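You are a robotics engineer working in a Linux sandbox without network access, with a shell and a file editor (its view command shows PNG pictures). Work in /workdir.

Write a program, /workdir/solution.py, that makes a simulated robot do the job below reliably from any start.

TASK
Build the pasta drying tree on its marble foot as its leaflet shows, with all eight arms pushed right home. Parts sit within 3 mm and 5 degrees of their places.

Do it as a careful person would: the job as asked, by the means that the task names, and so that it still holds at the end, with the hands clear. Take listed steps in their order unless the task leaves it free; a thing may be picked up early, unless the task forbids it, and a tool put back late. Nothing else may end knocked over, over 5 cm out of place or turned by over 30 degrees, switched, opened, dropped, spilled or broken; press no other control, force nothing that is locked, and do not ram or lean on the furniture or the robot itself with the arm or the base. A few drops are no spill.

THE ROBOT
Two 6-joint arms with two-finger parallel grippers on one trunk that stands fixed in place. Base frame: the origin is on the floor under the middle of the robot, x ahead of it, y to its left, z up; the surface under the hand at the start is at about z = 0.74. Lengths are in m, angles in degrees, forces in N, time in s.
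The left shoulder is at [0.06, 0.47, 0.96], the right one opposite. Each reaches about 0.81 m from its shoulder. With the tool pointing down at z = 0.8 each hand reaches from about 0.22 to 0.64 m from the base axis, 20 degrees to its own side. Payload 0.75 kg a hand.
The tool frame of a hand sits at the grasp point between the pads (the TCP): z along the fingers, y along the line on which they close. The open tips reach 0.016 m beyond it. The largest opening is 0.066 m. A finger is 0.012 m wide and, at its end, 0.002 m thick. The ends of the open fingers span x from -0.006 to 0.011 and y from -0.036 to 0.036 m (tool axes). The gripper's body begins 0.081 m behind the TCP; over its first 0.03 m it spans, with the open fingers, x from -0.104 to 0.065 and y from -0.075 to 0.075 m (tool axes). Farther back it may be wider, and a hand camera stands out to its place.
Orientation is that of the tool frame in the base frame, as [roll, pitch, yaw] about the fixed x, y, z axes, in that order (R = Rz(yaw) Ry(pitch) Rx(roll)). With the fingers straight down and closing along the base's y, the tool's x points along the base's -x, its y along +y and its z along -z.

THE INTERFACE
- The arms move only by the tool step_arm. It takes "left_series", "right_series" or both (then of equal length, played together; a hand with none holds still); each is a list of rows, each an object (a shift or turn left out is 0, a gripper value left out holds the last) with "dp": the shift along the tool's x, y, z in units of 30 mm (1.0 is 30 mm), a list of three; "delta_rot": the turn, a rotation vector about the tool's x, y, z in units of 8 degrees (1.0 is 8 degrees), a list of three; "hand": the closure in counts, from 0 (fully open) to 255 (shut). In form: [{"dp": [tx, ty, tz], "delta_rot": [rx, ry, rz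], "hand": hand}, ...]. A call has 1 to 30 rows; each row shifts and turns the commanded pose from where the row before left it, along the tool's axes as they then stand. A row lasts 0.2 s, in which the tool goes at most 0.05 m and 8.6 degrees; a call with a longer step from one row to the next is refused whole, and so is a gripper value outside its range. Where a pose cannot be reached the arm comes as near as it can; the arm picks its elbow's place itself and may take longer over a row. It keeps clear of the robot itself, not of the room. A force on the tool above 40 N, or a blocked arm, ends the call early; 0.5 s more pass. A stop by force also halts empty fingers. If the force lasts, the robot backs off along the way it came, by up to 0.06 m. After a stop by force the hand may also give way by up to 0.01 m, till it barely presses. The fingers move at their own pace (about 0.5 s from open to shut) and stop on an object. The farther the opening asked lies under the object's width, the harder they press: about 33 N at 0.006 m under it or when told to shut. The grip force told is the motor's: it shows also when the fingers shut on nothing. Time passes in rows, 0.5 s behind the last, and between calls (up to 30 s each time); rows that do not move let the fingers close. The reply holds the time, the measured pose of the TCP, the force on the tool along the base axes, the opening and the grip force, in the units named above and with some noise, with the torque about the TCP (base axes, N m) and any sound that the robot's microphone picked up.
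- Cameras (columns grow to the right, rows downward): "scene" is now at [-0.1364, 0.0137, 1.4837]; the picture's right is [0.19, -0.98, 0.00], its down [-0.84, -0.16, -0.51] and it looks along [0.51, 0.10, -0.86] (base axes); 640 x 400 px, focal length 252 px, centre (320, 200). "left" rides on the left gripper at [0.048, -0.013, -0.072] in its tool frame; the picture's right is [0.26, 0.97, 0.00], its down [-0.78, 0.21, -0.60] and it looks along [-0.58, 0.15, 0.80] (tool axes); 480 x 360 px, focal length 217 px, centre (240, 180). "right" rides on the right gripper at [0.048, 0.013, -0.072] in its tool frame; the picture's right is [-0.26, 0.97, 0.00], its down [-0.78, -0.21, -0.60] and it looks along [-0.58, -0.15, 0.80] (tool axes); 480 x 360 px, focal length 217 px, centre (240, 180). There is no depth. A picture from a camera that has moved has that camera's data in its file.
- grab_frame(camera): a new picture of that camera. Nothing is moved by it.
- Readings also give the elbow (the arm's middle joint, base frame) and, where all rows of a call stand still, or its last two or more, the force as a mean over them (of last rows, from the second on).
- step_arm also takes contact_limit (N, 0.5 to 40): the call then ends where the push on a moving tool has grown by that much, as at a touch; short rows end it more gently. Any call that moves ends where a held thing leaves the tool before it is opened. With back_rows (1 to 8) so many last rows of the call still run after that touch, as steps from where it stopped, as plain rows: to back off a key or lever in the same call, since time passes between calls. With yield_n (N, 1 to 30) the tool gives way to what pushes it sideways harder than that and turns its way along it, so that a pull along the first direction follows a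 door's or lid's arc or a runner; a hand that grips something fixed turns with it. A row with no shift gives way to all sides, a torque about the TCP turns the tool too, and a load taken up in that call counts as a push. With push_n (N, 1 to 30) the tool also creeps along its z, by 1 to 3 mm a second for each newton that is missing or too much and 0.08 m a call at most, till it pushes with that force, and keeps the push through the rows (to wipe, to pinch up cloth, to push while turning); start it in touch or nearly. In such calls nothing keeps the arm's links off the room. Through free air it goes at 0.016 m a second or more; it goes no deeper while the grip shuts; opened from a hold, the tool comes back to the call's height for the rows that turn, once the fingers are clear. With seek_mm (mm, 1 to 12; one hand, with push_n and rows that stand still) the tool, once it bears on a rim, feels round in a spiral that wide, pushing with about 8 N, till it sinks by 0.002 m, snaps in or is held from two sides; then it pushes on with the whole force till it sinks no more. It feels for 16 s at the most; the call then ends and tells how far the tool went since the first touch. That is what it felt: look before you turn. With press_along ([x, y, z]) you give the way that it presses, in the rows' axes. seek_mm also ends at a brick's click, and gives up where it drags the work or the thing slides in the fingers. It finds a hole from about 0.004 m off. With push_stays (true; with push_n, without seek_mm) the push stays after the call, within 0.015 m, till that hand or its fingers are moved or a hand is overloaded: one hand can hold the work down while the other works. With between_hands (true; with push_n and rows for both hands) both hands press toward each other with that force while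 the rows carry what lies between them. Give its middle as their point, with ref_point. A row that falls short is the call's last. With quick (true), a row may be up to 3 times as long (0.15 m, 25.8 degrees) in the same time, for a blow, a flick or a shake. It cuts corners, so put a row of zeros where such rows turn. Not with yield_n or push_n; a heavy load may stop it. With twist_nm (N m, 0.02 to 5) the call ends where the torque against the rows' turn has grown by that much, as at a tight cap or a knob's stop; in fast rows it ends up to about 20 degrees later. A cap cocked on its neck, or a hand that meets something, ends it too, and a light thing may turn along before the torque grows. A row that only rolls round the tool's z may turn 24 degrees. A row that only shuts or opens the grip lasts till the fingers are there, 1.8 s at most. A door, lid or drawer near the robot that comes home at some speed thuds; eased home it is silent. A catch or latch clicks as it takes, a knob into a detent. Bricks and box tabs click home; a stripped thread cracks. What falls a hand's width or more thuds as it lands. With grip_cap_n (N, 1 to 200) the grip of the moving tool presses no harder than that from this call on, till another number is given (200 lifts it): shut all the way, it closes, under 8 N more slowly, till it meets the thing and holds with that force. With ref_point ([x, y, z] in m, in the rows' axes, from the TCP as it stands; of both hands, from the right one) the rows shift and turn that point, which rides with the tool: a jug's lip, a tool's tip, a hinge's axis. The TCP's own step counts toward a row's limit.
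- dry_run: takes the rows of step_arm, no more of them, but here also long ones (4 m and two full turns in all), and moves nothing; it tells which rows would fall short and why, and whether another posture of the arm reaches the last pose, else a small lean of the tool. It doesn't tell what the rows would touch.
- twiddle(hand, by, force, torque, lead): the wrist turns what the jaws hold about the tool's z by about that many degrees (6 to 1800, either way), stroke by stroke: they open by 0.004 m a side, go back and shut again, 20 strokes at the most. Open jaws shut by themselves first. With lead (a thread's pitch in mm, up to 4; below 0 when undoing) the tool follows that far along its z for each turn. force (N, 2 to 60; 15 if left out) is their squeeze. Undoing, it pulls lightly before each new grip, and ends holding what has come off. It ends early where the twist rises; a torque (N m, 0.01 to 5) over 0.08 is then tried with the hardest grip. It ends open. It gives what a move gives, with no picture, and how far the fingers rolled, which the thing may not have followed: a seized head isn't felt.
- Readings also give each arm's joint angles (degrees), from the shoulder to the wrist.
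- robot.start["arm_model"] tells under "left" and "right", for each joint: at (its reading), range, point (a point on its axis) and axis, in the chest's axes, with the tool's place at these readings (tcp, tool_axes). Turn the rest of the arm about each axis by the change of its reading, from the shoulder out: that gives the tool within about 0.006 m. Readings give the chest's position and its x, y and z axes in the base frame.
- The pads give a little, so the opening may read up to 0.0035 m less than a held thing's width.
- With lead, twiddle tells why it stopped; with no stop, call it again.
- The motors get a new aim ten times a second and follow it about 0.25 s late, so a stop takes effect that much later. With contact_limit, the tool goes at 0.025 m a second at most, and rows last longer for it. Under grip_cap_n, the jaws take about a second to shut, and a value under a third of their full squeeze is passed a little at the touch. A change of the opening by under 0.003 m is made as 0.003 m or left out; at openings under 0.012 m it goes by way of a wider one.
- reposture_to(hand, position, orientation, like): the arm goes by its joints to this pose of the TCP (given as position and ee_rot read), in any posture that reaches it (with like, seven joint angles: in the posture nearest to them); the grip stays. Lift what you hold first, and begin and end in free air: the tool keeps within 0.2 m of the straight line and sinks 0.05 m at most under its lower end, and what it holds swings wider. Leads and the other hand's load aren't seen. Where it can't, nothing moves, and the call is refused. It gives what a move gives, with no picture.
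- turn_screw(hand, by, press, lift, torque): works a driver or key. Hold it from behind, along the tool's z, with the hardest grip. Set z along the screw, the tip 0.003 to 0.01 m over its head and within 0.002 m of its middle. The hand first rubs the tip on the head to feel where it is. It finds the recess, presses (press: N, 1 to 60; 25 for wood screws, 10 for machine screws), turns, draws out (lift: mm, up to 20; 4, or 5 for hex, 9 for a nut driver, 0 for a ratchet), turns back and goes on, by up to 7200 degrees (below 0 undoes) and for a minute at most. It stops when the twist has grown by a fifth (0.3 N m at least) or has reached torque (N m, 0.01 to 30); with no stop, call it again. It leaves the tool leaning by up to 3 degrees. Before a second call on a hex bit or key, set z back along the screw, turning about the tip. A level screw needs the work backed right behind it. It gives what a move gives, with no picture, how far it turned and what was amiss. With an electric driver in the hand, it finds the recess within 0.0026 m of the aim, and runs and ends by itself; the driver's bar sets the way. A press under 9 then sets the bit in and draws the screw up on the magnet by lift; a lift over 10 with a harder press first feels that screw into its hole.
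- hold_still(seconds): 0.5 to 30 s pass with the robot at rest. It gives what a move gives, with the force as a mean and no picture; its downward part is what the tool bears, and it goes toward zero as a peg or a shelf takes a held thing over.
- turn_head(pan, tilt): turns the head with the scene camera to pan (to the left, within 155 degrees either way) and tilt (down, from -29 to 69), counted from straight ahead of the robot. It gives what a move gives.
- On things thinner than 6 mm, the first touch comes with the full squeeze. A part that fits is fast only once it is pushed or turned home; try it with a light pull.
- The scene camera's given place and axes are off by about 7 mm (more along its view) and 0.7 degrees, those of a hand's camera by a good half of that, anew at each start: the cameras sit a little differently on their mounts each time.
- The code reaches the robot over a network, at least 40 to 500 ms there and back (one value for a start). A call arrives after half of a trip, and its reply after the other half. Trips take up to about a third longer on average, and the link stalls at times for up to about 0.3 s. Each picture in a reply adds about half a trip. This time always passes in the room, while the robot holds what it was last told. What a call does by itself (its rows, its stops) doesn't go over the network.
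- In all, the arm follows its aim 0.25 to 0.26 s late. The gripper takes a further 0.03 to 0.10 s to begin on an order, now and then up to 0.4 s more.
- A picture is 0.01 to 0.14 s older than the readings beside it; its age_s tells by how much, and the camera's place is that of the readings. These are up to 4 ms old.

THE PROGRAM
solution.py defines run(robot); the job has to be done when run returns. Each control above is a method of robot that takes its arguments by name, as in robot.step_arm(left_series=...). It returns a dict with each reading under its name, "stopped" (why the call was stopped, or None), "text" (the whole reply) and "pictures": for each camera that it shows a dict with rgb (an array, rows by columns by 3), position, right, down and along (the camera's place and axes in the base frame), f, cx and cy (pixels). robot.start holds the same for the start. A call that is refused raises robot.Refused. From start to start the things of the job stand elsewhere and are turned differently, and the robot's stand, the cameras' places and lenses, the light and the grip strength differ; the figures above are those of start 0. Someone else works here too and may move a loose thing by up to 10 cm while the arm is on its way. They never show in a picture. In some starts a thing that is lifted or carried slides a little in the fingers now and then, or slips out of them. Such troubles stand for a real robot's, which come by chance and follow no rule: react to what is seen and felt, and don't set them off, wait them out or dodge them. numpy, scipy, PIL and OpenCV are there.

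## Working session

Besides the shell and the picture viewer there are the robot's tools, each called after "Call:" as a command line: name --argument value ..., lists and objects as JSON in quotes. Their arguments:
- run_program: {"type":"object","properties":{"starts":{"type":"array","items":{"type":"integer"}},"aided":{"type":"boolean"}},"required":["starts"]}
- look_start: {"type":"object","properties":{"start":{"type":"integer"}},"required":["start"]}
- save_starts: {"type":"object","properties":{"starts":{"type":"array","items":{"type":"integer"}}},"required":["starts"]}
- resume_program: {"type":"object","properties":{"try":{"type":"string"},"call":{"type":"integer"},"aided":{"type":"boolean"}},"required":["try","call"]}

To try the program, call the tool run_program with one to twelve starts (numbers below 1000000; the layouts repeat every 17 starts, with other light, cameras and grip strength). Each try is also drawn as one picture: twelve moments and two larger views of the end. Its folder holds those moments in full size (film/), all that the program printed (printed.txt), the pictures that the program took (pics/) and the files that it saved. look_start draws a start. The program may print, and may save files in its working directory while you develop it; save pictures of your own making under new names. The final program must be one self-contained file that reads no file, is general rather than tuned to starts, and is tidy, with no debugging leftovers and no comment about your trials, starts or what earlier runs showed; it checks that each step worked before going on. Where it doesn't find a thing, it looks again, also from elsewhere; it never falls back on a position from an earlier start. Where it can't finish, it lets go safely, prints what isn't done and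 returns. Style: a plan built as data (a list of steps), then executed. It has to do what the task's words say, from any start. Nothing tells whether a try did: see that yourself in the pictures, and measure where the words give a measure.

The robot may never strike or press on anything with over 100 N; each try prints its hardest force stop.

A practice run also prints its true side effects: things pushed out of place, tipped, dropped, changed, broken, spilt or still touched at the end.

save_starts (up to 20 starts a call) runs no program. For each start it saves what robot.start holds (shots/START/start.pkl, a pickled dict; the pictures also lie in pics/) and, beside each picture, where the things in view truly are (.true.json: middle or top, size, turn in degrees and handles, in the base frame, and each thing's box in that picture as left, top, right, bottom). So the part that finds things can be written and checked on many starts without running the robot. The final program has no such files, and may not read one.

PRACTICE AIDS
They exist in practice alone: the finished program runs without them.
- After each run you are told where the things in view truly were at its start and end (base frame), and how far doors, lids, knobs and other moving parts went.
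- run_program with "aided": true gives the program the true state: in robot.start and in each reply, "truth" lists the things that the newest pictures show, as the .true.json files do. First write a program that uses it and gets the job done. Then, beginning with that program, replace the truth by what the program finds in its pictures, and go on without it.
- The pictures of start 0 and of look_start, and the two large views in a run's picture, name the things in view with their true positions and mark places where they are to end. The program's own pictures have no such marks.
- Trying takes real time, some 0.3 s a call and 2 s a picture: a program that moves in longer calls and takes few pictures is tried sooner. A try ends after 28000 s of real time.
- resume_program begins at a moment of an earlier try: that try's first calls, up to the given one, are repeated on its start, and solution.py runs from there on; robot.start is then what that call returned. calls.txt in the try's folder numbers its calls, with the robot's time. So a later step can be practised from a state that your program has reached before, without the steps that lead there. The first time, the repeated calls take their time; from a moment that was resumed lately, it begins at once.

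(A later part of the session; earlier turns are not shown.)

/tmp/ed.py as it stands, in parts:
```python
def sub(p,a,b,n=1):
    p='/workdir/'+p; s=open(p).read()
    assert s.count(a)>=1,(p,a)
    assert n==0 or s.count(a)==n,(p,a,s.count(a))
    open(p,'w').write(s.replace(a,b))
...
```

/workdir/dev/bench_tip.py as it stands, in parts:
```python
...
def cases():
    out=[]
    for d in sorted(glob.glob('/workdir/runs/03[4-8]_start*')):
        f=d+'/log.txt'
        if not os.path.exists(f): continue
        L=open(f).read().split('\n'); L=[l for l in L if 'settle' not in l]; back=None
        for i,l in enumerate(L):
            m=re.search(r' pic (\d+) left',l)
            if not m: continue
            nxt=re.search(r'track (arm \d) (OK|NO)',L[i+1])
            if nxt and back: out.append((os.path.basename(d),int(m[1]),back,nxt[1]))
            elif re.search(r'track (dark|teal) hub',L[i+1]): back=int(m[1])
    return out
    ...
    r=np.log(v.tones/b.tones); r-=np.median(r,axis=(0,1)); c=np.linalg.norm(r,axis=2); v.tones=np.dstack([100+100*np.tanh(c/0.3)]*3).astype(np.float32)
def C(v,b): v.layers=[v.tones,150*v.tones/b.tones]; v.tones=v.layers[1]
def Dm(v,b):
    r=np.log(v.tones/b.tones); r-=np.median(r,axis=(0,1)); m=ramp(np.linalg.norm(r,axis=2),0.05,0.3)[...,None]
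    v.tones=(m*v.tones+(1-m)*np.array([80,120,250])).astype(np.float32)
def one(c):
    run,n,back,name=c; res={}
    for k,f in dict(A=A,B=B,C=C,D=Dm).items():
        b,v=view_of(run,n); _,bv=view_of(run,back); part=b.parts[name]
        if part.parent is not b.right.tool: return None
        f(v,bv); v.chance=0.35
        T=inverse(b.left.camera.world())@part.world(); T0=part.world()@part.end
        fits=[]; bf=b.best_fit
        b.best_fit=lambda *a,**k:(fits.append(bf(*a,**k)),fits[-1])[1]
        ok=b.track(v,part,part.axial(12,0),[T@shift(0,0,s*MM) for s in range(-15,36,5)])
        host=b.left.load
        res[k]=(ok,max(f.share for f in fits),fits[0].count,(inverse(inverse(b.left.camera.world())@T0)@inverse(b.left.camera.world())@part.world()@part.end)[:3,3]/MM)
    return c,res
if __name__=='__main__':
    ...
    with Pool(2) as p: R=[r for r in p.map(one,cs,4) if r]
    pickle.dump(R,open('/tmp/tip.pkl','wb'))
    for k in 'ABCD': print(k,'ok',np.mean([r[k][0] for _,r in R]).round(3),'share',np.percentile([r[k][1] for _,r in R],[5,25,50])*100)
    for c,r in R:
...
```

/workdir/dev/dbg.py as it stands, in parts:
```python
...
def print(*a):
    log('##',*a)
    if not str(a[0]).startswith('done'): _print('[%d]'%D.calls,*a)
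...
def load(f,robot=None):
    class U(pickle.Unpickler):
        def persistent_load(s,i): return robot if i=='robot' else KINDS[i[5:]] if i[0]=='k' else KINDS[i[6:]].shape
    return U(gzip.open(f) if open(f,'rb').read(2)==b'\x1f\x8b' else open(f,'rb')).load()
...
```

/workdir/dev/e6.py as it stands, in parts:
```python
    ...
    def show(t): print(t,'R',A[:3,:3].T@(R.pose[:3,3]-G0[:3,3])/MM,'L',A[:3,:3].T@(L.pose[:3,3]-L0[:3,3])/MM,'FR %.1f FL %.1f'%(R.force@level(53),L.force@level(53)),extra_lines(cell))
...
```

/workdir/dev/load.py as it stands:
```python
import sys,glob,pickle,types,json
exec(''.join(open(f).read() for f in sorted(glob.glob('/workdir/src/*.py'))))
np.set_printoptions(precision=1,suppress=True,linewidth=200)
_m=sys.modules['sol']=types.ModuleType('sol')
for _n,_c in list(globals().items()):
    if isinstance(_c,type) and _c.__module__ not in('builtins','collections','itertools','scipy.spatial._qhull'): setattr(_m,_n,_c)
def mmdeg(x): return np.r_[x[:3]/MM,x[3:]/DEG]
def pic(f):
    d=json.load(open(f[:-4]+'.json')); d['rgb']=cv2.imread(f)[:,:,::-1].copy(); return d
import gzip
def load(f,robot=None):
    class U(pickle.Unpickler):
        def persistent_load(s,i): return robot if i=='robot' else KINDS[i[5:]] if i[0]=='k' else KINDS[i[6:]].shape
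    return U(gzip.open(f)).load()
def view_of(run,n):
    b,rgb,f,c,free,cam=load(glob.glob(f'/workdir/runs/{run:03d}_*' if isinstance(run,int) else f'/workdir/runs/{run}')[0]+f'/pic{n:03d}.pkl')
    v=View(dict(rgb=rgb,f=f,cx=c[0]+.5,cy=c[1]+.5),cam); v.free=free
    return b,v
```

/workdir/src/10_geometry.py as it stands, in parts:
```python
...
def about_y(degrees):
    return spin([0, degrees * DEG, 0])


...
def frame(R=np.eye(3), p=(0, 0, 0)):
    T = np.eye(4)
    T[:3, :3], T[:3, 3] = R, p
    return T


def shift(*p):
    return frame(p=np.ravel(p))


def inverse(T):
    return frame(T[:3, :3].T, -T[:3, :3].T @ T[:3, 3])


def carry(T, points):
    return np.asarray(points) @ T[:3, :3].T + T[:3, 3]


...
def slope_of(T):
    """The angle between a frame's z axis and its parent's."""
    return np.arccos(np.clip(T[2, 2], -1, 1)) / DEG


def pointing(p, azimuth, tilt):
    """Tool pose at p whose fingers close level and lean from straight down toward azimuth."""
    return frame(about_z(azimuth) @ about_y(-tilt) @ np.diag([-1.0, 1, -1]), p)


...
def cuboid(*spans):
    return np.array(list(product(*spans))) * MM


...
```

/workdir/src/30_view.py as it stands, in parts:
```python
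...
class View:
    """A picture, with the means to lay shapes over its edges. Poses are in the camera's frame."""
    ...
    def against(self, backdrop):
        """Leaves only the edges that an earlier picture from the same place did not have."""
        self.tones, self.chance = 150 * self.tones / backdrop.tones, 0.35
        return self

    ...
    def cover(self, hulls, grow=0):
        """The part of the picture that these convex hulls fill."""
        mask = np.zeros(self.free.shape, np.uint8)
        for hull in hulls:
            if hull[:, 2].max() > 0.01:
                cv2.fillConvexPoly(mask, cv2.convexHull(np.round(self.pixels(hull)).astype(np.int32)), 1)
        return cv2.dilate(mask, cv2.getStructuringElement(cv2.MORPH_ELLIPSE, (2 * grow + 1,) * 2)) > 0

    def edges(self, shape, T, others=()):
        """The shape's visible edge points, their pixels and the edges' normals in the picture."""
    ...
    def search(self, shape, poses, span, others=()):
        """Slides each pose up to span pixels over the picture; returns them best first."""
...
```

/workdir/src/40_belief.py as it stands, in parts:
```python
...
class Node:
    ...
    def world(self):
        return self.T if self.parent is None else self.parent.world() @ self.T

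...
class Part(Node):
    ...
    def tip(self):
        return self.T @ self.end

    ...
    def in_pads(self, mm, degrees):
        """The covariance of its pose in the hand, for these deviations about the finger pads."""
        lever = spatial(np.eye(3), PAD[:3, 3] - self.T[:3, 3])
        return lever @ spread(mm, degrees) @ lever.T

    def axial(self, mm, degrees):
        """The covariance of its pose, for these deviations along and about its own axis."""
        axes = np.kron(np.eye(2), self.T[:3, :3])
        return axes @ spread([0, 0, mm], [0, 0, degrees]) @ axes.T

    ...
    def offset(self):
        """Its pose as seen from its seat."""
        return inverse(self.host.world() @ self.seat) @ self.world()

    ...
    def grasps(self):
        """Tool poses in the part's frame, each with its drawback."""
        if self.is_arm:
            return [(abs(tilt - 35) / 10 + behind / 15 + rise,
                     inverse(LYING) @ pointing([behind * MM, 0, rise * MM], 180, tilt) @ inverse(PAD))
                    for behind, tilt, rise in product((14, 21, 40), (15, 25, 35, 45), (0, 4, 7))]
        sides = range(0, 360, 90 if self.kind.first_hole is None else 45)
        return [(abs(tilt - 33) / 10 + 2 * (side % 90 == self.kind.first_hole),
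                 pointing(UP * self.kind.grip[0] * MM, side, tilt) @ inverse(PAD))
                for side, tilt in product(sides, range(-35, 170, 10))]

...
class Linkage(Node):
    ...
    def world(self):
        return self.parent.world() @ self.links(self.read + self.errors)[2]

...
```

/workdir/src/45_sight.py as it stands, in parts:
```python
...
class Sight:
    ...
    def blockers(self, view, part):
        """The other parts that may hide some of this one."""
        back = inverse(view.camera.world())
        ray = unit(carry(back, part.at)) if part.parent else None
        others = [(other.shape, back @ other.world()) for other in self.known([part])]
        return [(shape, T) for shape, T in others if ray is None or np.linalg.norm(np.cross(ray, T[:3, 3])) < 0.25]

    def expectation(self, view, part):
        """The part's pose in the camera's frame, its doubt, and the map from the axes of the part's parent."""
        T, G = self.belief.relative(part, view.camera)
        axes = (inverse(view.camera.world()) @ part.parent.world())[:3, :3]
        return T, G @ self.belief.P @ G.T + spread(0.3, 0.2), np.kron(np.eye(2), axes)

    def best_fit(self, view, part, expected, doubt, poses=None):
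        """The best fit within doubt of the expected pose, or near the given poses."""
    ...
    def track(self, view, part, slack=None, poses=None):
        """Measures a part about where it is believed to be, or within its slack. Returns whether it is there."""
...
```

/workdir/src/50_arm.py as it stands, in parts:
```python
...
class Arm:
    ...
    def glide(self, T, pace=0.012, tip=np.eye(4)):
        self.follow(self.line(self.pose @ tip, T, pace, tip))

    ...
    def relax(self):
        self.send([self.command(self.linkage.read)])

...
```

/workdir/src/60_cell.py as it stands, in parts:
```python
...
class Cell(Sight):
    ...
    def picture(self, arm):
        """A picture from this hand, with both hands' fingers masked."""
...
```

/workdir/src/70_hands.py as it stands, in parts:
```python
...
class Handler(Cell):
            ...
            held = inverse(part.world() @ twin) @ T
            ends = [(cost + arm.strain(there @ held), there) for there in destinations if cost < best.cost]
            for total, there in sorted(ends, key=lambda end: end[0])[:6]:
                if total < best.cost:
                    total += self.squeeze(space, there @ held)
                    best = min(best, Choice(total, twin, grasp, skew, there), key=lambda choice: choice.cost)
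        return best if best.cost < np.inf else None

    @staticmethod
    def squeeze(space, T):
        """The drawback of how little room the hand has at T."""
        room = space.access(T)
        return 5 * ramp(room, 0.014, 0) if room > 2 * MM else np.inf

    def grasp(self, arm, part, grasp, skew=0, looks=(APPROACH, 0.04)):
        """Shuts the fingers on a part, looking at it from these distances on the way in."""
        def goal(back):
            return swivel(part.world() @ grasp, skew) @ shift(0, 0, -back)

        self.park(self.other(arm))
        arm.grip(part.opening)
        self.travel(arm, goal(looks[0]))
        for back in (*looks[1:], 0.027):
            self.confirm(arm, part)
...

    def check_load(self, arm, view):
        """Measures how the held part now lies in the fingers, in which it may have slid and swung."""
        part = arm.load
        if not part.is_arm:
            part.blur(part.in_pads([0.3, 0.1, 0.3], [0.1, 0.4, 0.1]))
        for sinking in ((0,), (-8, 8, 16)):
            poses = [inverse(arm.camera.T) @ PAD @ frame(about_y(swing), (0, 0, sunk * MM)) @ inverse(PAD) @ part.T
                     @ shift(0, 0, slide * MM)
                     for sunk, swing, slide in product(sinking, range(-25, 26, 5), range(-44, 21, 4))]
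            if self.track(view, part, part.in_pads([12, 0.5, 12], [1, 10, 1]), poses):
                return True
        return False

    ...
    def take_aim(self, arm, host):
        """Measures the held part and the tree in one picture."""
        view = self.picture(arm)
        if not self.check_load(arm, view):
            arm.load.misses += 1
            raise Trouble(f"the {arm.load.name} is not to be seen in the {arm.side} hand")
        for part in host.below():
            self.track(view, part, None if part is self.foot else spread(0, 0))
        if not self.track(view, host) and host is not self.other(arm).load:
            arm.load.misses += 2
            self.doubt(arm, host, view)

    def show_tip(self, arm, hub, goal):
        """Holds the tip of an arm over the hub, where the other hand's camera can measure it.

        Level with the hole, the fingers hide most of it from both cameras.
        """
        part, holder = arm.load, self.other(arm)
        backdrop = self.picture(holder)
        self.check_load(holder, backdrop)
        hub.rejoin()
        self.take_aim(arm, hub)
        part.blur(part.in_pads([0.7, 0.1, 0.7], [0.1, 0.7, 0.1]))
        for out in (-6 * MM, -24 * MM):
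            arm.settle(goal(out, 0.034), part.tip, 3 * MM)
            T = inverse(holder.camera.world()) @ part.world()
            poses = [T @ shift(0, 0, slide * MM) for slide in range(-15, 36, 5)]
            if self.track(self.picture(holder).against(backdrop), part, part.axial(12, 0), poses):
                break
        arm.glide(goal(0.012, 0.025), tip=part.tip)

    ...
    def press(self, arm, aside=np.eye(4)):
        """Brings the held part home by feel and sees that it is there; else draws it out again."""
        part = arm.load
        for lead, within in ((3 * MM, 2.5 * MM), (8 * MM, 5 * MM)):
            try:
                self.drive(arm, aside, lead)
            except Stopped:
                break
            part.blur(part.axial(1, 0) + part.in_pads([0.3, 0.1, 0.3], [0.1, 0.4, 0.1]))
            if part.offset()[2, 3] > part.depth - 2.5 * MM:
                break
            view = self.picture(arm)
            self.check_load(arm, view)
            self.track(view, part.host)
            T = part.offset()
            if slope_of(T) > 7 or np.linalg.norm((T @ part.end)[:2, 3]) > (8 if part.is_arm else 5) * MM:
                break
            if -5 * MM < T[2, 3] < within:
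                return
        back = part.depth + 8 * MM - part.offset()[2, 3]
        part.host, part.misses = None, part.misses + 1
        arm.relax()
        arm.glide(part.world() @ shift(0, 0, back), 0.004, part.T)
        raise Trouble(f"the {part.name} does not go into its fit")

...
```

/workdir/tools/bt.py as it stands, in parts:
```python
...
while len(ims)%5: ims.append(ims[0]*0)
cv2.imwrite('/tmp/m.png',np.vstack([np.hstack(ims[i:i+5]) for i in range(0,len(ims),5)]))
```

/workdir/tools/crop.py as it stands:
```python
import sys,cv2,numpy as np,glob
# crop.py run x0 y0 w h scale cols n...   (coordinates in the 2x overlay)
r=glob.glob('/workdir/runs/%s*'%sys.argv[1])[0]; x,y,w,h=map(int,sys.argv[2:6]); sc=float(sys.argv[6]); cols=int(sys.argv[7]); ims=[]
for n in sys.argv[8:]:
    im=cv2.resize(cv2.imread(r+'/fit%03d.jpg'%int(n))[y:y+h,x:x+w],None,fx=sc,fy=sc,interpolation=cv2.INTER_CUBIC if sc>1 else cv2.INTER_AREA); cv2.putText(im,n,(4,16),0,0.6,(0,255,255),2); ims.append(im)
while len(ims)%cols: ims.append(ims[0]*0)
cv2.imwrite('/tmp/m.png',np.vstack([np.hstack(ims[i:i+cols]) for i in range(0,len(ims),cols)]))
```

```bash
cd /workdir; export OMP_NUM_THREADS=1 OPENBLAS_NUM_THREADS=1; cat > /tmp/t.py <<'E'
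import sys; sys.argv=['x']; __name__='b'
exec(open('/workdir/dev/bench_tip.py').read())
R=pickle.load(open('/tmp/tip.pkl','rb'))
for k in 'BCD':
    d=np.array([r[k][3]-r['A'][3] for _,r in R if r[k][0] and r['A'][0]]); print(k,np.median(d,0),np.percentile(abs(d),90,axis=0))
print([ (c,r) for c,r in R if c[0]=='038_start219' and c[1] in(161,173)])
rows=[]
for run,n,back,name in [('038_start219',173,171,'arm 1'),('037_start200',88,86,'arm 5'),('037_start201',126,124,'arm 6'),('038_start215',53,51,'arm 1')]:
    ims=[]
    for k,f in dict(A=A,B=B,D=Dm).items():
        b,v=view_of(run,n); _,bv=view_of(run,back); part=b.parts[name]; f(v,bv); v.chance=.35
        T=inverse(b.left.camera.world())@part.world()
        b.track(v,part,part.axial(12,0),[T@shift(0,0,s*MM) for s in range(-15,36,5)])
        T=inverse(b.left.camera.world())@part.world(); px=v.edges(part.shape,T,b.blockers(v,part))[1]
        c=np.clip(px.mean(0).astype(int),50,300)
        for src in ([v.rgb] if k=='A' else [])+[v.tones]:
            im=cv2.resize(np.clip(src,0,255).astype(np.uint8)[c[1]-30:c[1]+30,c[0]-45:c[0]+45,::-1],None,fx=4,fy=4,interpolation=cv2.INTER_CUBIC)
            for p in px: cv2.circle(im,tuple(int(x) for x in (p-c+[45,30]+.5)*4),1,(0,0,255),-1)
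            ims.append(im[::-1,::-1])
    rows.append(np.hstack(ims))
cv2.imwrite('/tmp/m.png',np.vstack(rows))
E
python /tmp/t.py
```

```text
B [ 0.1 -0.2 -0.1] [0.4 0.7 0.4]
C [0. 0. 0.] [0.1 0.2 0.1]
D [ 0.1 -0.2 -0.1] [0.4 0.6 0.5]
[(('038_start219', 161, 159, 'arm 3'), {'A': (np.True_, np.float64(0.6818181818181818), 44, array([ 0.8,  0.3, -0. ])), 'B': (np.True_, np.float64(0.7954545454545454), 44, array([1.2, 0.3, 0.1])), 'C': (np.True_, np.float64(0.8), 45, array([0.8, 0.4, 0. ])), 'D': (np.True_, np.float64(0.8409090909090909), 44, array([1.2, 0.3, 0. ]))}), (('038_start219', 173, 171, 'arm 1'), {'A': (np.True_, np.float64(0.6875), 48, array([8.3, 0.2, 1.2])), 'B': (np.True_, np.float64(0.813953488372093), 43, array([ 9.3,  1.5, -1.1])), 'C': (np.True_, np.float64(0.6458333333333334), 48, array([8.7, 0.7, 0.2])), 'D': (np.True_, np.float64(0.7441860465116279), 43, array([ 9.1,  1.3, -1. ]))})]
```

View /tmp/m.png

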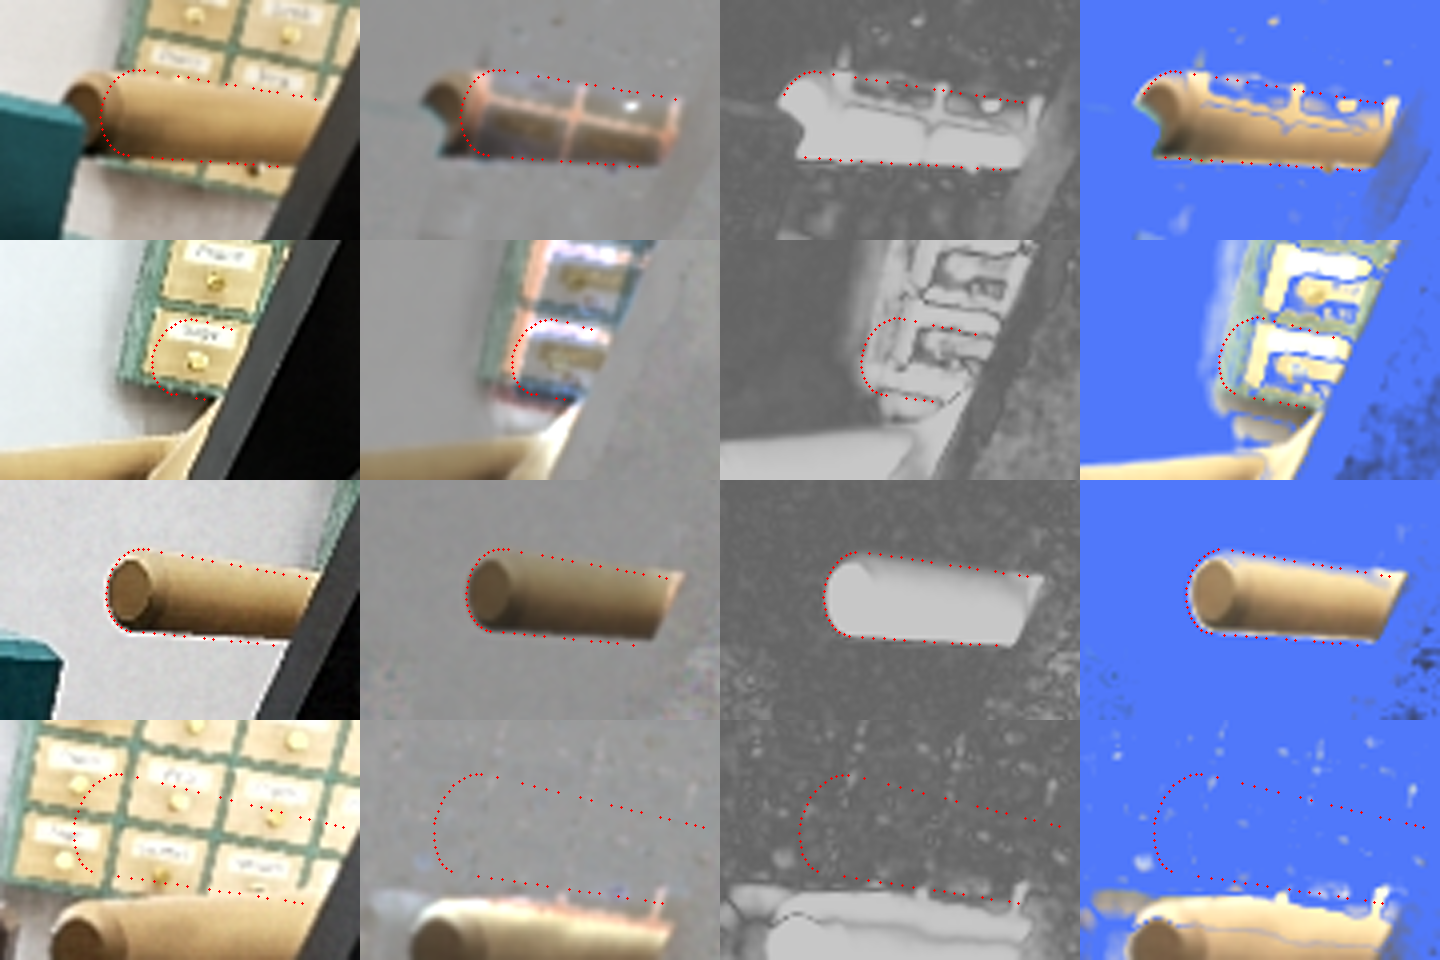

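```bash
cd /workdir; export OMP_NUM_THREADS=1 OPENBLAS_NUM_THREADS=1; python - <<'E'
s=open('dev/bench_tip.py').read()
s=s.replace("def C(v,b): v.layers=[v.tones,150*v.tones/b.tones]; v.tones=v.layers[1]","""def C(v,b):
    c=(np.log(v.tones/b.tones)**2).sum(2,keepdims=True); v.tones=np.repeat(100+100*np.tanh(c/0.35**2),3,2).astype(np.float32)""")
i=s.index('def Dm'); j=s.index('def one')
s=s[:i]+"""def Dm(v,b):
    c=(np.log(v.tones/b.tones)**2).sum(2,keepdims=True); v.tones=np.repeat(100+100*c/(c+0.45**2),3,2).astype(np.float32)
"""+s[j:]
s=s.replace("if nxt and back:","if nxt and back and int(m[1])-back<4 and 'GRASPED' not in L[i-1] and 'TURNED' not in L[i-1]:")
s=s.replace("        host=b.left.load\n","""        b2,_=view_of(run,n); p2=b2.parts[name]; p2.T=p2.T@shift(0,0,0); fake=[]
        for dx in(-0.022,-0.03):
            Tf=inverse(b2.left.camera.world())@shift(0,0,-dx)@p2.world(); e,dd,ax=b2.expectation(v,p2)
            fake.append(b2.best_fit(v,p2,Tf,dd+ax@p2.axial(12,0)@ax.T,[Tf@shift(0,0,s*MM) for s in range(-15,36,5)]).share)
""").replace("[:3,3]/MM)\n    return","[:3,3]/MM,max(fake))\n    return")
s=s.replace("[5,25,50])*100)","[1,5,25,50])*100,'fake',np.percentile([r[k][4] for _,r in R],[50,90,99])*100,'bias',np.median([r[k][3]-r['A'][3] for _,r in R],0),np.percentile([abs(r[k][3]-r['A'][3]) for _,r in R],90,axis=0))")
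open('dev/bench_tip.py','w').write(s)
E
time python dev/bench_tip.py
cat > /tmp/t2.py <<'E'
exec(open('/workdir/dev/load.py').read())
b,v=view_of('038_start219',175); arm=b.right; part=b.parts['arm 1']
for behind,tilt,rise in product((14,21,28,40),(15,25,35,45),(0,)):
    grasp=inverse(LYING) @ pointing([behind * MM, 0, rise * MM], 180, tilt) @ inverse(PAD)
    rear = carry(inverse(grasp @ arm.camera.T), UP * HALF_ARM); print(behind,tilt,round(abs(rear[1]/rear[2]),2),end=' | ')
E
python /tmp/t2.py
```

```text
228
A ok 0.991 share [53.3 66.7 76.5 85.4] fake [61.5 75.  90.2] bias [0. 0. 0.] [0. 0. 0.]
B ok 1.0 share [66.8 73.8 84.8 91.1] fake [70.3 81.3 88.4] bias [ 0.1 -0.2 -0.1] [0.4 0.7 0.5]
C ok 0.996 share [58.6 65.2 78.7 85.7] fake [59.5 74.7 88.8] bias [ 0.1 -0.1 -0.1] [0.3 0.5 0.3]
D ok 0.987 share [57.1 64.6 75.5 83.3] fake [55.6 72.7 85.3] bias [ 0.1 -0.1 -0. ] [0.2 0.4 0.2]
('037_start200', 88, 86, 'arm 5') A 1 0.92/54 29.4 | B 1 0.81/52 22.1 | C 1 0.84/52 21.8 | D 1 0.91/52 21.7
('037_start200', 99, 97, 'arm 5') A 1 0.66/32 10.6 | B 1 0.88/32 10.2 | C 1 0.62/32 10.2 | D 0 0.56/32 0.0
('037_start201', 126, 124, 'arm 6') A 1 0.79/47 4.0 | B 1 0.91/47 1.1 | C 1 0.77/45 0.7 | D 1 0.79/45 4.4
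('037_start202', 77, 75, 'arm 3') A 1 0.88/50 3.2 | B 1 0.94/51 0.6 | C 1 0.96/51 0.8 | D 1 0.98/50 0.9
('038_start215', 48, 46, 'arm 1') A 1 0.94/36 3.4 | B 1 0.76/45 0.0 | C 1 0.83/45 0.2 | D 1 0.83/36 2.4
('038_start215', 53, 51, 'arm 1') A 0 0.37/54 0.0 | B 1 0.66/50 0.3 | C 0 0.47/51 0.0 | D 0 0.41/51 0.0
('038_start219', 62, 60, 'arm 7') A 0 0.40/51 -0.0 | B 1 0.80/52 -1.6 | C 1 0.53/53 -1.6 | D 0 0.44/53 -0.0
('038_start219', 63, 60, 'arm 7') A 1 0.51/45 -5.5 | B 1 0.69/36 3.7 | C 1 0.73/44 0.9 | D 1 0.60/52 -6.8
14 15 1.14 | 14 25 1.09 | 14 35 0.92 | 14 45 0.63 | 21 15 0.92 | 21 25 0.84 | 21 35 0.7 | 21 45 0.48 | 28 15 0.74 | 28 25 0.67 | 28 35 0.55 | 28 45 0.38 | 40 15 0.51 | 40 25 0.45 | 40 35 0.37 | 40 45 0.27 | 
real	2m3.392s
user	3m56.502s
sys	0m3.907s
```

```bash
cd /workdir; export OMP_NUM_THREADS=1 OPENBLAS_NUM_THREADS=1; grep -n -A14 -B8 " pic 86 left" runs/037_start200/log.txt | cut -c1-170; python - <<'E'
import pickle
R=pickle.load(open('/tmp/tip.pkl','rb'))
print([ (c,{k:(round(float(v[1]),2),v[2],v[3].round(1)) for k,v in r.items()}) for c,r in R if c[0]=='038_start219' and c[1]==173])
E
python tools/crop.py 037_start200 0 0 960 720 0.55 3 86 87 88
```

```text
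486-[304 741s]    rock right [-2.4 -1.4 -3.5 -0.6  0.3 -0.3] F [-13.6 -21.2   0.1] other [0.3 0.5 0.1] dq10 [ 3  1  1 -3  6  6] [ 1  1 -1  1  1 -1] off [ 3.4 -1.7 14.9]
487-[305 744s]    push right [ -6.6  -5.8 -17.2  -1.6   1.7  -0.9] F [-22.  -29.7  -3.7] other [4.3 3.8 0.8] dq10 [ 5  6  8  4 12  9] [-1  1 -1  1  1 -1] off [16.3 -4.2 1
488-[306 748s]    rock right [ -6.1  -5.5 -15.8  -1.3   1.7  -0.7] F [-18.7 -25.4  -1.8] other [ 0.2  0.8 -0. ] dq10 [3 4 9 8 8 5] [-1  1 -1  1  1 -1] off [15.  -3.6 12.8
489-[307 748s]  pic 85 right
490-[307 748s]      track arm 5 OK 0.29/63 0.90/62 [-1.8 -1.9 11.4  3.9 -4.3 -0.2]
491-[307 748s]      track dark hub NO 0.76/17 0.76/17 [453.   59.9 897.4]
492-[309 753s] ## trouble (push arm 2 of 4 home in the dark hub): the arm 5 does not go into its fit
493-[310 755s]    settle travel right [  1.   -0.8 -23.6  -2.4   1.4  -0.3]
494:[311 755s]  pic 86 left
495-[311 755s]      track dark hub OK 0.95/189 0.96/190 [-0.2 -0.8 -0.  -1.4  0.3  0. ]
496-[312 755s]  pic 87 right
497-[312 755s]      track arm 5 NO 0.25/59 0.58/38 [350.3 -39.7 970.4]
498-[312 755s]      track arm 5 OK 0.25/59 0.70/64 [ -5.6  -5.  -21.4 -11.3   9.   -2.3]
499-[312 755s]      track foot NO 0.27/41 0.57/46 [440.4  49.6 740.1]
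500-[312 755s]      track column OK 0.90/127 [ 2.9 -3.2 -0.6 -0.6 -0.5 -0.1]
501-[312 755s]      track dark hub NO 0.45/29 0.45/29 [440.9  47.6 897. ]
502-[316 766s]    settle right 4 [ 3.7 -2.8  0.4 -0.2 -0.2 -0.3]
503-[317 766s]  pic 88 left
504-[317 766s]      track arm 5 OK 0.43/54 0.92/25 [-22.  -19.8   4.    0.9  -1.2   0.3]
505-[318 769s]    TEXT step_arm ['heard: thud']
506-[322 776s]    settle right 4 [-0.6  0.6  1.  -0.  -0.3  0.1]
507-[323 776s]  pic 89 right
508-[323 776s]      track arm 5 OK 0.20/50 0.94/49 [  2.9   2.   -9.5  16.8 -17.   -0.9]
[(('038_start219', 173, 171, 'arm 1'), {'A': (0.69, 48, array([8.3, 0.2, 1.2])), 'B': (0.81, 43, array([ 9.3,  1.5, -1.1])), 'C': (0.63, 44, array([ 8.7,  0.8, -0.8])), 'D': (0.61, 44, array([ 8.9,  0.6, -0.9]))})]
```

View /tmp/m.png

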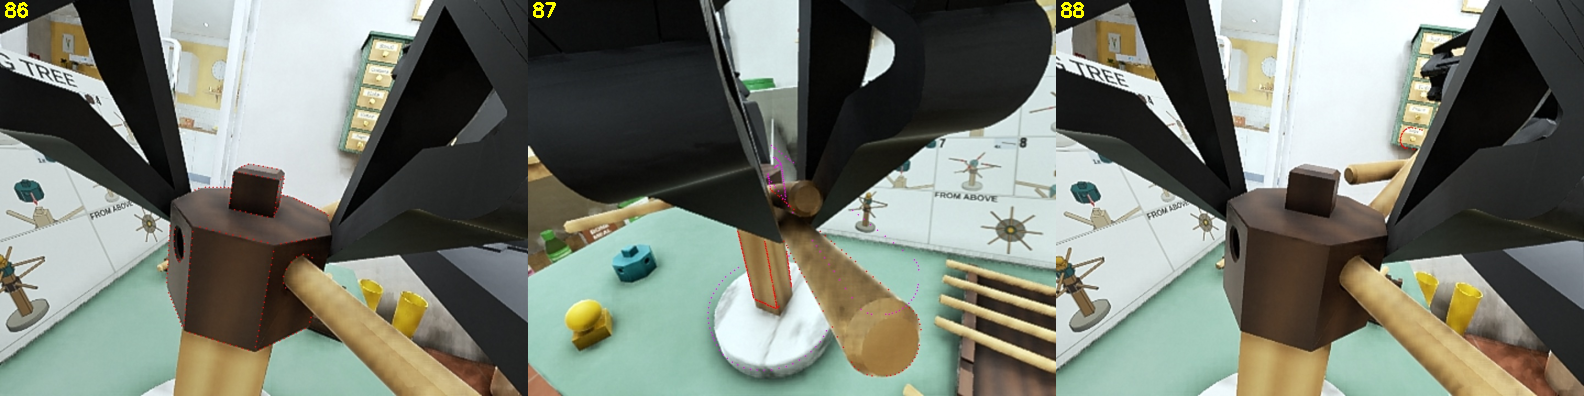

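```bash
cd /workdir; export OMP_NUM_THREADS=1 OPENBLAS_NUM_THREADS=1; python - <<'E'
import sys; sys.path.insert(0,'tools')
from ed import *
sub('src/30_view.py','''        """Leaves only the edges that an earlier picture from the same place did not have."""
        self.tones, self.chance = 150 * self.tones / backdrop.tones, 0.35
''','''        """Leaves only the outline of what an earlier picture from the same place did not show."""
        change = (np.log(self.tones / backdrop.tones) ** 2).sum(2)
        self.tones, self.chance = np.dstack([100 + 100 * np.tanh(change / 0.06)] * 3), 0.4
''')
sub('src/40_belief.py','''            return [(abs(tilt - 35) / 10 + behind / 15 + rise,
                     inverse(LYING) @ pointing([behind * MM, 0, rise * MM], 180, tilt) @ inverse(PAD))
                    for behind, tilt, rise in product((14, 21, 40), (15, 25, 35, 45), (0, 4, 7))]''',
'''            return [(abs(tilt - 35) / 10 + (behind / 17) ** 2 + rise,  # held far from its middle, it sags
                     inverse(LYING) @ pointing([behind * MM, 0, rise * MM], 180, tilt) @ inverse(PAD))
                    for behind, tilt, rise in product((14, 21, 28, 40), (15, 25, 35, 45), (0, 4, 7))]''')
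sub('src/70_hands.py','''            view = self.picture(arm)
            self.check_load(arm, view)
            self.track(view, part.host)
            T = part.offset()
''','''            view = self.picture(arm)
            if part.is_arm:  # the rim of its hole could be taken for its tip
                mouth = inverse(view.camera.world()) @ part.host.world() @ part.seat @ part.end @ shift(UP * part.depth)
                view.free &= ~view.cover([carry(mouth, cuboid((-8, 8), (-8, 8), (-1, 4)))])
            self.check_load(arm, view)
            self.track(view, part.host)
            T = part.offset()
''')
sub('src/70_hands.py','''        back = part.depth + 8 * MM - part.offset()[2, 3]
        part.host, part.misses = None, part.misses + 1
        arm.relax()
        arm.glide(part.world() @ shift(0, 0, back), 0.004, part.T)
''','''        part.misses += 1
        arm.relax()
        arm.glide(part.world() @ shift(0, 0, part.depth + 8 * MM - min(part.offset()[2, 3], 0)), 0.004, part.T)
        part.host = None
''')
s=open('dev/bench_tip.py').read()
i=s.index('def Dm'); j=s.index('def one')
s=s[:i]+"def Dm(v,b): v.against(b)\n"+s[j:]
s=s.replace("f(v,bv); v.chance=0.35","v.chance=0.35; f(v,bv)").replace("for dx in(-0.022,-0.03):","for dx in(-0.03,):")
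open('dev/bench_tip.py','w').write(s)
E
python dev/bench_tip.py; python - <<'E'
import pickle
R=pickle.load(open('/tmp/tip.pkl','rb'))
print([ (c,{k:(bool(v[0]),round(float(v[1]),2),v[2],v[3].round(1)) for k,v in r.items()}) for c,r in R if c[0]=='038_start219' and c[1]==173])
E
cat > dev/bench_rim.py <<'E'
exec(open('/workdir/dev/load.py').read())
import re,os
def cases():
    out=[]
    for d in sorted(glob.glob('/workdir/runs/03[6-8]_start*')):
        f=d+'/log.txt'
        if not os.path.exists(f): continue
        L=[l for l in open(f).read().split('\n') if 'settle' not in l]
        for i,l in enumerate(L):
            m=re.search(r' pic (\d+) right',l)
            if m and re.search(r'(push|rock) right.*off \[',L[i-1]): out.append((os.path.basename(d),int(m[1])))
    return out
def one(c):
    res=[]
    for mask in (0,1):
        b,view=view_of(*c); arm=b.right; part=arm.load
        if part is None or not part.is_arm or not part.host: return None
        z0=part.offset()[2,3]/MM
        if mask:
            mouth = inverse(view.camera.world()) @ part.host.world() @ part.seat @ part.end @ shift(UP * part.depth)
            view.free &= ~view.cover([carry(mouth, cuboid((-8, 8), (-8, 8), (-1, 4)))])
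        ok=b.check_load(arm,view); ok2=b.track(view,part.host); T=part.offset()
        res.append((ok,ok2,T[2,3]/MM,slope_of(T),np.linalg.norm((T@part.end)[:2,3])/MM))
    f='/workdir/runs/%s/truth%03d.json'%c; d=None
    if os.path.exists(f):
        Tr=json.load(open(f)); h=[t for t in Tr if t['name']==part.host.name]; a=[t for t in Tr if t['name']=='drying arm']
        if h and a:
            a=min(a,key=lambda t:np.linalg.norm(np.array(t['centre'])-part.at-[0.008,-0.01,0])); d=1000*np.hypot(*(np.array(h[0]['centre'])-a['centre'])[:2])-81
    return c,z0,d,res
from multiprocessing import Pool
with Pool(2) as p: R=[r for r in p.map(one,cases(),4) if r]
print(len(R))
for m in (0,1): print('ok',np.mean([r[3][m][0] for r in R]),'hub',np.mean([r[3][m][1] for r in R]),'err',np.percentile([abs(r[3][m][2]-r[2]) for r in R if r[2] is not None],[50,90,99]))
for c,z0,d,res in R:
    if abs(res[0][2]-res[1][2])>2 or res[0][0]!=res[1][0] or d is not None and abs(res[1][2]-d)>4: print(c,'felt %.1f true'%z0,d and round(d,1),np.array(res,float).ravel())
E
python dev/bench_rim.py
```

```text
228
A ok 0.991 share [53.3 66.7 76.5 85.4] fake [60.  72.9 83.9] bias [0. 0. 0.] [0. 0. 0.]
B ok 1.0 share [66.8 73.8 84.8 91.1] fake [64.6 75.3 82.7] bias [ 0.1 -0.2 -0.1] [0.4 0.7 0.5]
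C ok 0.996 share [58.6 65.2 78.7 85.7] fake [55.2 71.  83.3] bias [ 0.1 -0.1 -0.1] [0.3 0.5 0.3]
D ok 1.0 share [62.6 69.  81.2 87.5] fake [60.  74.1 84.9] bias [ 0.1 -0.2 -0.1] [0.4 0.7 0.5]
('034_start65', 71, 69, 'arm 7') A 1 0.70/47 0.6 | B 1 0.74/47 0.8 | C 1 0.70/47 0.6 | D 1 0.68/47 3.6
('037_start200', 88, 86, 'arm 5') A 1 0.92/54 29.4 | B 1 0.81/52 22.1 | C 1 0.84/52 21.8 | D 1 0.84/52 22.6
('037_start201', 126, 124, 'arm 6') A 1 0.79/47 4.0 | B 1 0.91/47 1.1 | C 1 0.77/45 0.7 | D 1 0.89/46 1.0
('037_start202', 77, 75, 'arm 3') A 1 0.88/50 3.2 | B 1 0.94/51 0.6 | C 1 0.96/51 0.8 | D 1 0.98/50 0.6
('038_start215', 48, 46, 'arm 1') A 1 0.94/36 3.4 | B 1 0.76/45 0.0 | C 1 0.83/45 0.2 | D 1 0.80/45 0.1
('038_start215', 53, 51, 'arm 1') A 0 0.37/54 0.0 | B 1 0.66/50 0.3 | C 0 0.47/51 0.0 | D 1 0.65/51 0.6
('038_start218', 103, 101, 'arm 1') A 1 0.61/49 0.6 | B 1 0.90/49 0.8 | C 1 0.61/49 0.6 | D 1 0.80/49 3.9
('038_start219', 62, 60, 'arm 7') A 0 0.40/51 -0.0 | B 1 0.80/52 -1.6 | C 1 0.53/53 -1.6 | D 1 0.76/53 -1.6
('038_start219', 63, 60, 'arm 7') A 1 0.51/45 -5.5 | B 1 0.69/36 3.7 | C 1 0.73/44 0.9 | D 1 0.73/44 0.9
[(('038_start219', 173, 171, 'arm 1'), {'A': (True, 0.69, 48, array([8.3, 0.2, 1.2])), 'B': (True, 0.81, 43, array([ 9.3,  1.5, -1.1])), 'C': (True, 0.63, 44, array([ 8.7,  0.8, -0.8])), 'D': (True, 0.74, 43, array([ 9.4,  1.6, -1.1]))})]
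182
ok 1.0 hub 0.5274725274725275 err [ 0.5  1.2 13. ]
ok 1.0 hub 0.5384615384615384 err [0.5 1.2 8.7]
('037_start200', 102) felt 10.6 true 21.7 [ 1.   0.  11.3  2.2  5.1  1.   0.  11.3  2.1  5.3]
('038_start219', 66) felt 13.8 true 23.4 [ 1.   0.  14.   0.7  0.7  1.   0.  14.   0.7  0.7]
('038_start219', 175) felt 6.9 true 0.5 [ 1.   1.  24.4  2.8  2.2  1.   1.   1.5  4.3  7. ]
('038_start219', 176) felt 18.3 true -0.2 [ 1.   1.  24.1  1.3  2.1  1.   1.   8.4  4.2  8.9]
```

```bash
cd /workdir; export OMP_NUM_THREADS=1 OPENBLAS_NUM_THREADS=1; python - <<'E'
import sys; sys.path.insert(0,'tools')
from ed import *
sub('src/30_view.py','''        change = (np.log(self.tones / backdrop.tones) ** 2).sum(2)
        self.tones, self.chance = np.dstack([100 + 100 * np.tanh(change / 0.06)] * 3), 0.4
''','''        change = np.log(self.tones / backdrop.tones)
        change = np.linalg.norm(change - np.median(change, axis=(0, 1)), axis=2)
        self.tones = np.dstack([100 + 100 * np.tanh(change / 0.3)] * 3)
''')
sub('src/70_hands.py','''            T = inverse(holder.camera.world()) @ part.world()
            poses = [T @ shift(0, 0, slide * MM) for slide in range(-15, 36, 5)]
            if self.track(self.picture(holder).against(backdrop), part, part.axial(12, 0), poses):
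                break
''','''            poses = self.slips(holder.camera, part, (0,), (-12, -8, -4, 0, 4), range(-15, 36, 5))
            slack = part.axial(12, 0) + part.in_pads(0, [0, 3, 0])
            if self.track(self.picture(holder).against(backdrop), part, slack, poses):
                break
''')
sub('src/70_hands.py','''            poses = [inverse(arm.camera.T) @ PAD @ frame(about_y(swing), (0, 0, sunk * MM)) @ inverse(PAD) @ part.T
                     @ shift(0, 0, slide * MM)
                     for sunk, swing, slide in product(sinking, range(-25, 26, 5), range(-44, 21, 4))]
''','''            poses = self.slips(arm.camera, part, sinking, range(-25, 26, 5), range(-44, 21, 4))
''')
sub('src/70_hands.py','''    def check_load(self, arm, view):''','''    @staticmethod
    def slips(camera, part, sinkings, swings, slides):
        """Poses of a held part, in a camera's frame, after it has sunk, swung and slid in the fingers."""
        pads = inverse(camera.world()) @ part.parent.world() @ PAD
        return [pads @ frame(about_y(swing), (0, 0, sunk * MM)) @ inverse(PAD) @ part.T @ shift(0, 0, slide * MM)
                for sunk, swing, slide in product(sinkings, swings, slides)]

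    def check_load(self, arm, view):''')
E
cat > /tmp/t.py <<'E'
__name__='b'
exec(open('/workdir/dev/bench_tip.py').read())
View.match=_match
def two(c):
    run,n,back,name=c; b,v=view_of(run,n); _,bv=view_of(run,back); part=b.parts[name]
    if part.parent is not b.right.tool: return None
    T0=part.world()@part.end; cam=b.left.camera.world(); fits=[]; bf=b.best_fit
    b.best_fit=lambda *a,**k:(fits.append(bf(*a,**k)),fits[-1])[1]
    down=[(b.slips(b.room,part,(0,),(s,),(0,))[0]@part.end)[2,3]-T0[2,3] for s in(-4,)]
    ok=b.track(v.against(bv),part,part.axial(12,0)+part.in_pads(0,[0,3,0]),b.slips(b.left.camera,part,(0,),(-12,-8,-4,0,4) if SIGN<0 else (12,8,4,0,-4),range(-15,36,5)))
    return c,ok,[(round(f.share,2),f.count) for f in fits],(inverse(inverse(cam)@T0)@inverse(b.left.camera.world())@part.world()@part.end)[:3,3]/MM,down[0]/MM
R=dict(pickle.load(open('/tmp/tip.pkl','rb')))
SIGN=-1; print(two(list(R)[0]))
SIGN=-1 if two(list(R)[0])[4]<0 else 1; print('SIGN',SIGN)
from multiprocessing import Pool
with Pool(2) as p: Q=[q for q in p.map(two,list(R),4) if q]
print(np.mean([q[1] for q in Q]))
for q in Q:
    if not q[1] or np.linalg.norm(q[3]-R[q[0]]['B'][3])>1.5: print(q,R[q[0]]['B'][3])
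E
python /tmp/t.py
```

```text
(('034_start32', 40, 38, 'arm 4'), True, [(np.float64(0.62), 47), (np.float64(0.87), 46)], array([-2. , -0.8,  0.4]), np.float64(6.81158384110836))
SIGN 1
teal hub
{'H': np.float64(35.54), 'w': np.float64(16.01), 'h': np.float64(15.62), 'ch': np.float64(2.11), 'hz': np.float64(25.0), 'hr': np.float64(5.4), 'hd': np.float64(1.0)} [0.08 0.05 0.21 0.23 3.   3.   3.  ]
dark hub
{'H': np.float64(35.56), 'w': np.float64(16.03), 'h': np.float64(15.45), 'ch': np.float64(1.95), 'hz': np.float64(25.0), 'hr': np.float64(5.4), 'hd': np.float64(1.0)} [0.08 0.05 0.24 0.27 3.   3.   3.  ]
short spacer
{'H': np.float64(40.42), 'w': np.float64(16.08), 'h': np.float64(15.51), 'ch': np.float64(1.69)} [0.12 0.05 0.19 0.21]
tall column
{'H': np.float64(131.67), 'w': np.float64(16.16), 'h': np.float64(15.23), 'ch': np.float64(1.46)} [0.45 0.04 2.12 2.12]
marble foot
{'H': np.float64(22.98), 'w': np.float64(15.96), 'h': np.float64(14.94), 'ch': np.float64(1.6), 'rc': np.float64(2.04)} [0.14 0.05 0.25 0.26 0.12]
ball finial
{'H': np.float64(20.88), 'R': np.float64(17.24), 'z': np.float64(37.0)} [0.15 0.03 0.16]Traceback (most recent call last):
  File "/tmp/t.py", line 16, in <module>
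    with Pool(2) as p: Q=[q for q in p.map(two,list(R),4) if q]
                                     ~~~~~^^^^^^^^^^^^^^^
    return self._map_async(func, iterable, mapstar, chunksize).get()
           ~~~~~~~~~~~~~~~~~~~~~~~~~~~~~~~~~~~~~~~~~~~~~~~~~~~~~~~^^
    raise self._value
    put(task)
    ~~~^^^^^^
    self._send_bytes(_ForkingPickler.dumps(obj))
                     ~~~~~~~~~~~~~~~~~~~~~^^^^^
    cls(buf, protocol).dump(obj)
    ~~~~~~~~~~~~~~~~~~~~~~~^^^^^
_pickle.PicklingError: Can't pickle <function two at 0x7f1b6e0939c0>: attribute lookup two on b failed
```

```bash
cd /workdir; export OMP_NUM_THREADS=1 OPENBLAS_NUM_THREADS=1; sed -i 's/(0,), (-12, -8, -4, 0, 4), range(-15, 36, 5))/(0,), range(-4, 13, 4), range(-15, 36, 5))/' src/70_hands.py; sed -i "s/^View.match=_match/View.match=_match; __name__='__main__'/; s/^__name__='b'/__name__='bench_x'/" /tmp/t.py; python /tmp/t.py | cut -c1-220
```

```text
(('034_start32', 40, 38, 'arm 4'), True, [(np.float64(0.62), 47), (np.float64(0.87), 46)], array([-2. , -0.8,  0.4]), np.float64(6.81158384110836))
SIGN 1
0.9777777777777777
(('034_start32', 40, 38, 'arm 4'), True, [(np.float64(0.62), 47), (np.float64(0.87), 46)], array([-2. , -0.8,  0.4]), np.float64(6.81158384110836)) [-1.8 -0.4  2.1]
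(('034_start46', 145, 143, 'arm 1'), np.False_, [(np.float64(0.67), 45), (np.float64(0.67), 45)], array([-0.,  0., -0.]), np.float64(6.362961842166115)) [-0.5  0.3 -0.1]
(('034_start65', 41, 39, 'arm 8'), True, [(np.float64(0.65), 51), (np.float64(0.71), 51)], array([ 1.9, -0.4, -2.3]), np.float64(6.197781673149105)) [ 1.9  0.6 -0.3]
(('034_start65', 61, 59, 'arm 6'), True, [(np.float64(0.73), 45), (np.float64(0.85), 46)], array([0.4, 0.2, 2.3]), np.float64(6.249094882982753)) [ 0.4 -0.3  0.5]
(('037_start200', 82, 80, 'arm 5'), np.False_, [(np.float64(0.67), 45), (np.float64(0.64), 44)], array([ 0., -0.,  0.]), np.float64(6.157923034048829)) [-7.8 -1.  -0.5]
(('037_start200', 88, 86, 'arm 5'), np.False_, [(np.float64(0.31), 52), (np.float64(0.62), 55)], array([-0.,  0.,  0.]), np.float64(5.738537566107427)) [-3.  -0.7 22.1]
(('038_start215', 73, 71, 'arm 1'), True, [(np.float64(0.71), 51), (np.float64(0.94), 51)], array([ 8.8, -0.5, -6.5]), np.float64(6.7397450845259055)) [ 9.   2.6 -2.6]
(('038_start218', 171, 169, 'arm 7'), np.False_, [(np.float64(0.62), 56), (np.float64(0.62), 55)], array([-0., -0., -0.]), np.float64(6.771108471003817)) [2.6 0.5 0.2]
(('038_start219', 47, 45, 'arm 8'), np.True_, [(np.float64(0.91), 47), (np.float64(0.87), 47)], array([-0.2, -2. ,  2. ]), np.float64(6.929616906112712)) [-0.  -1.   0.5]
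(('038_start219', 63, 60, 'arm 7'), np.False_, [(np.float64(0.69), 36), (np.float64(0.66), 47)], array([-0.,  0., -0.]), np.float64(8.489921193631455)) [-6.1 -3.5  3.7]
(('038_start219', 173, 171, 'arm 1'), np.True_, [(np.float64(0.81), 43), (np.float64(0.9), 42)], array([ 9.7,  2.5, -3.6]), np.float64(6.273326546265778)) [ 9.3  1.5 -1.1]
```

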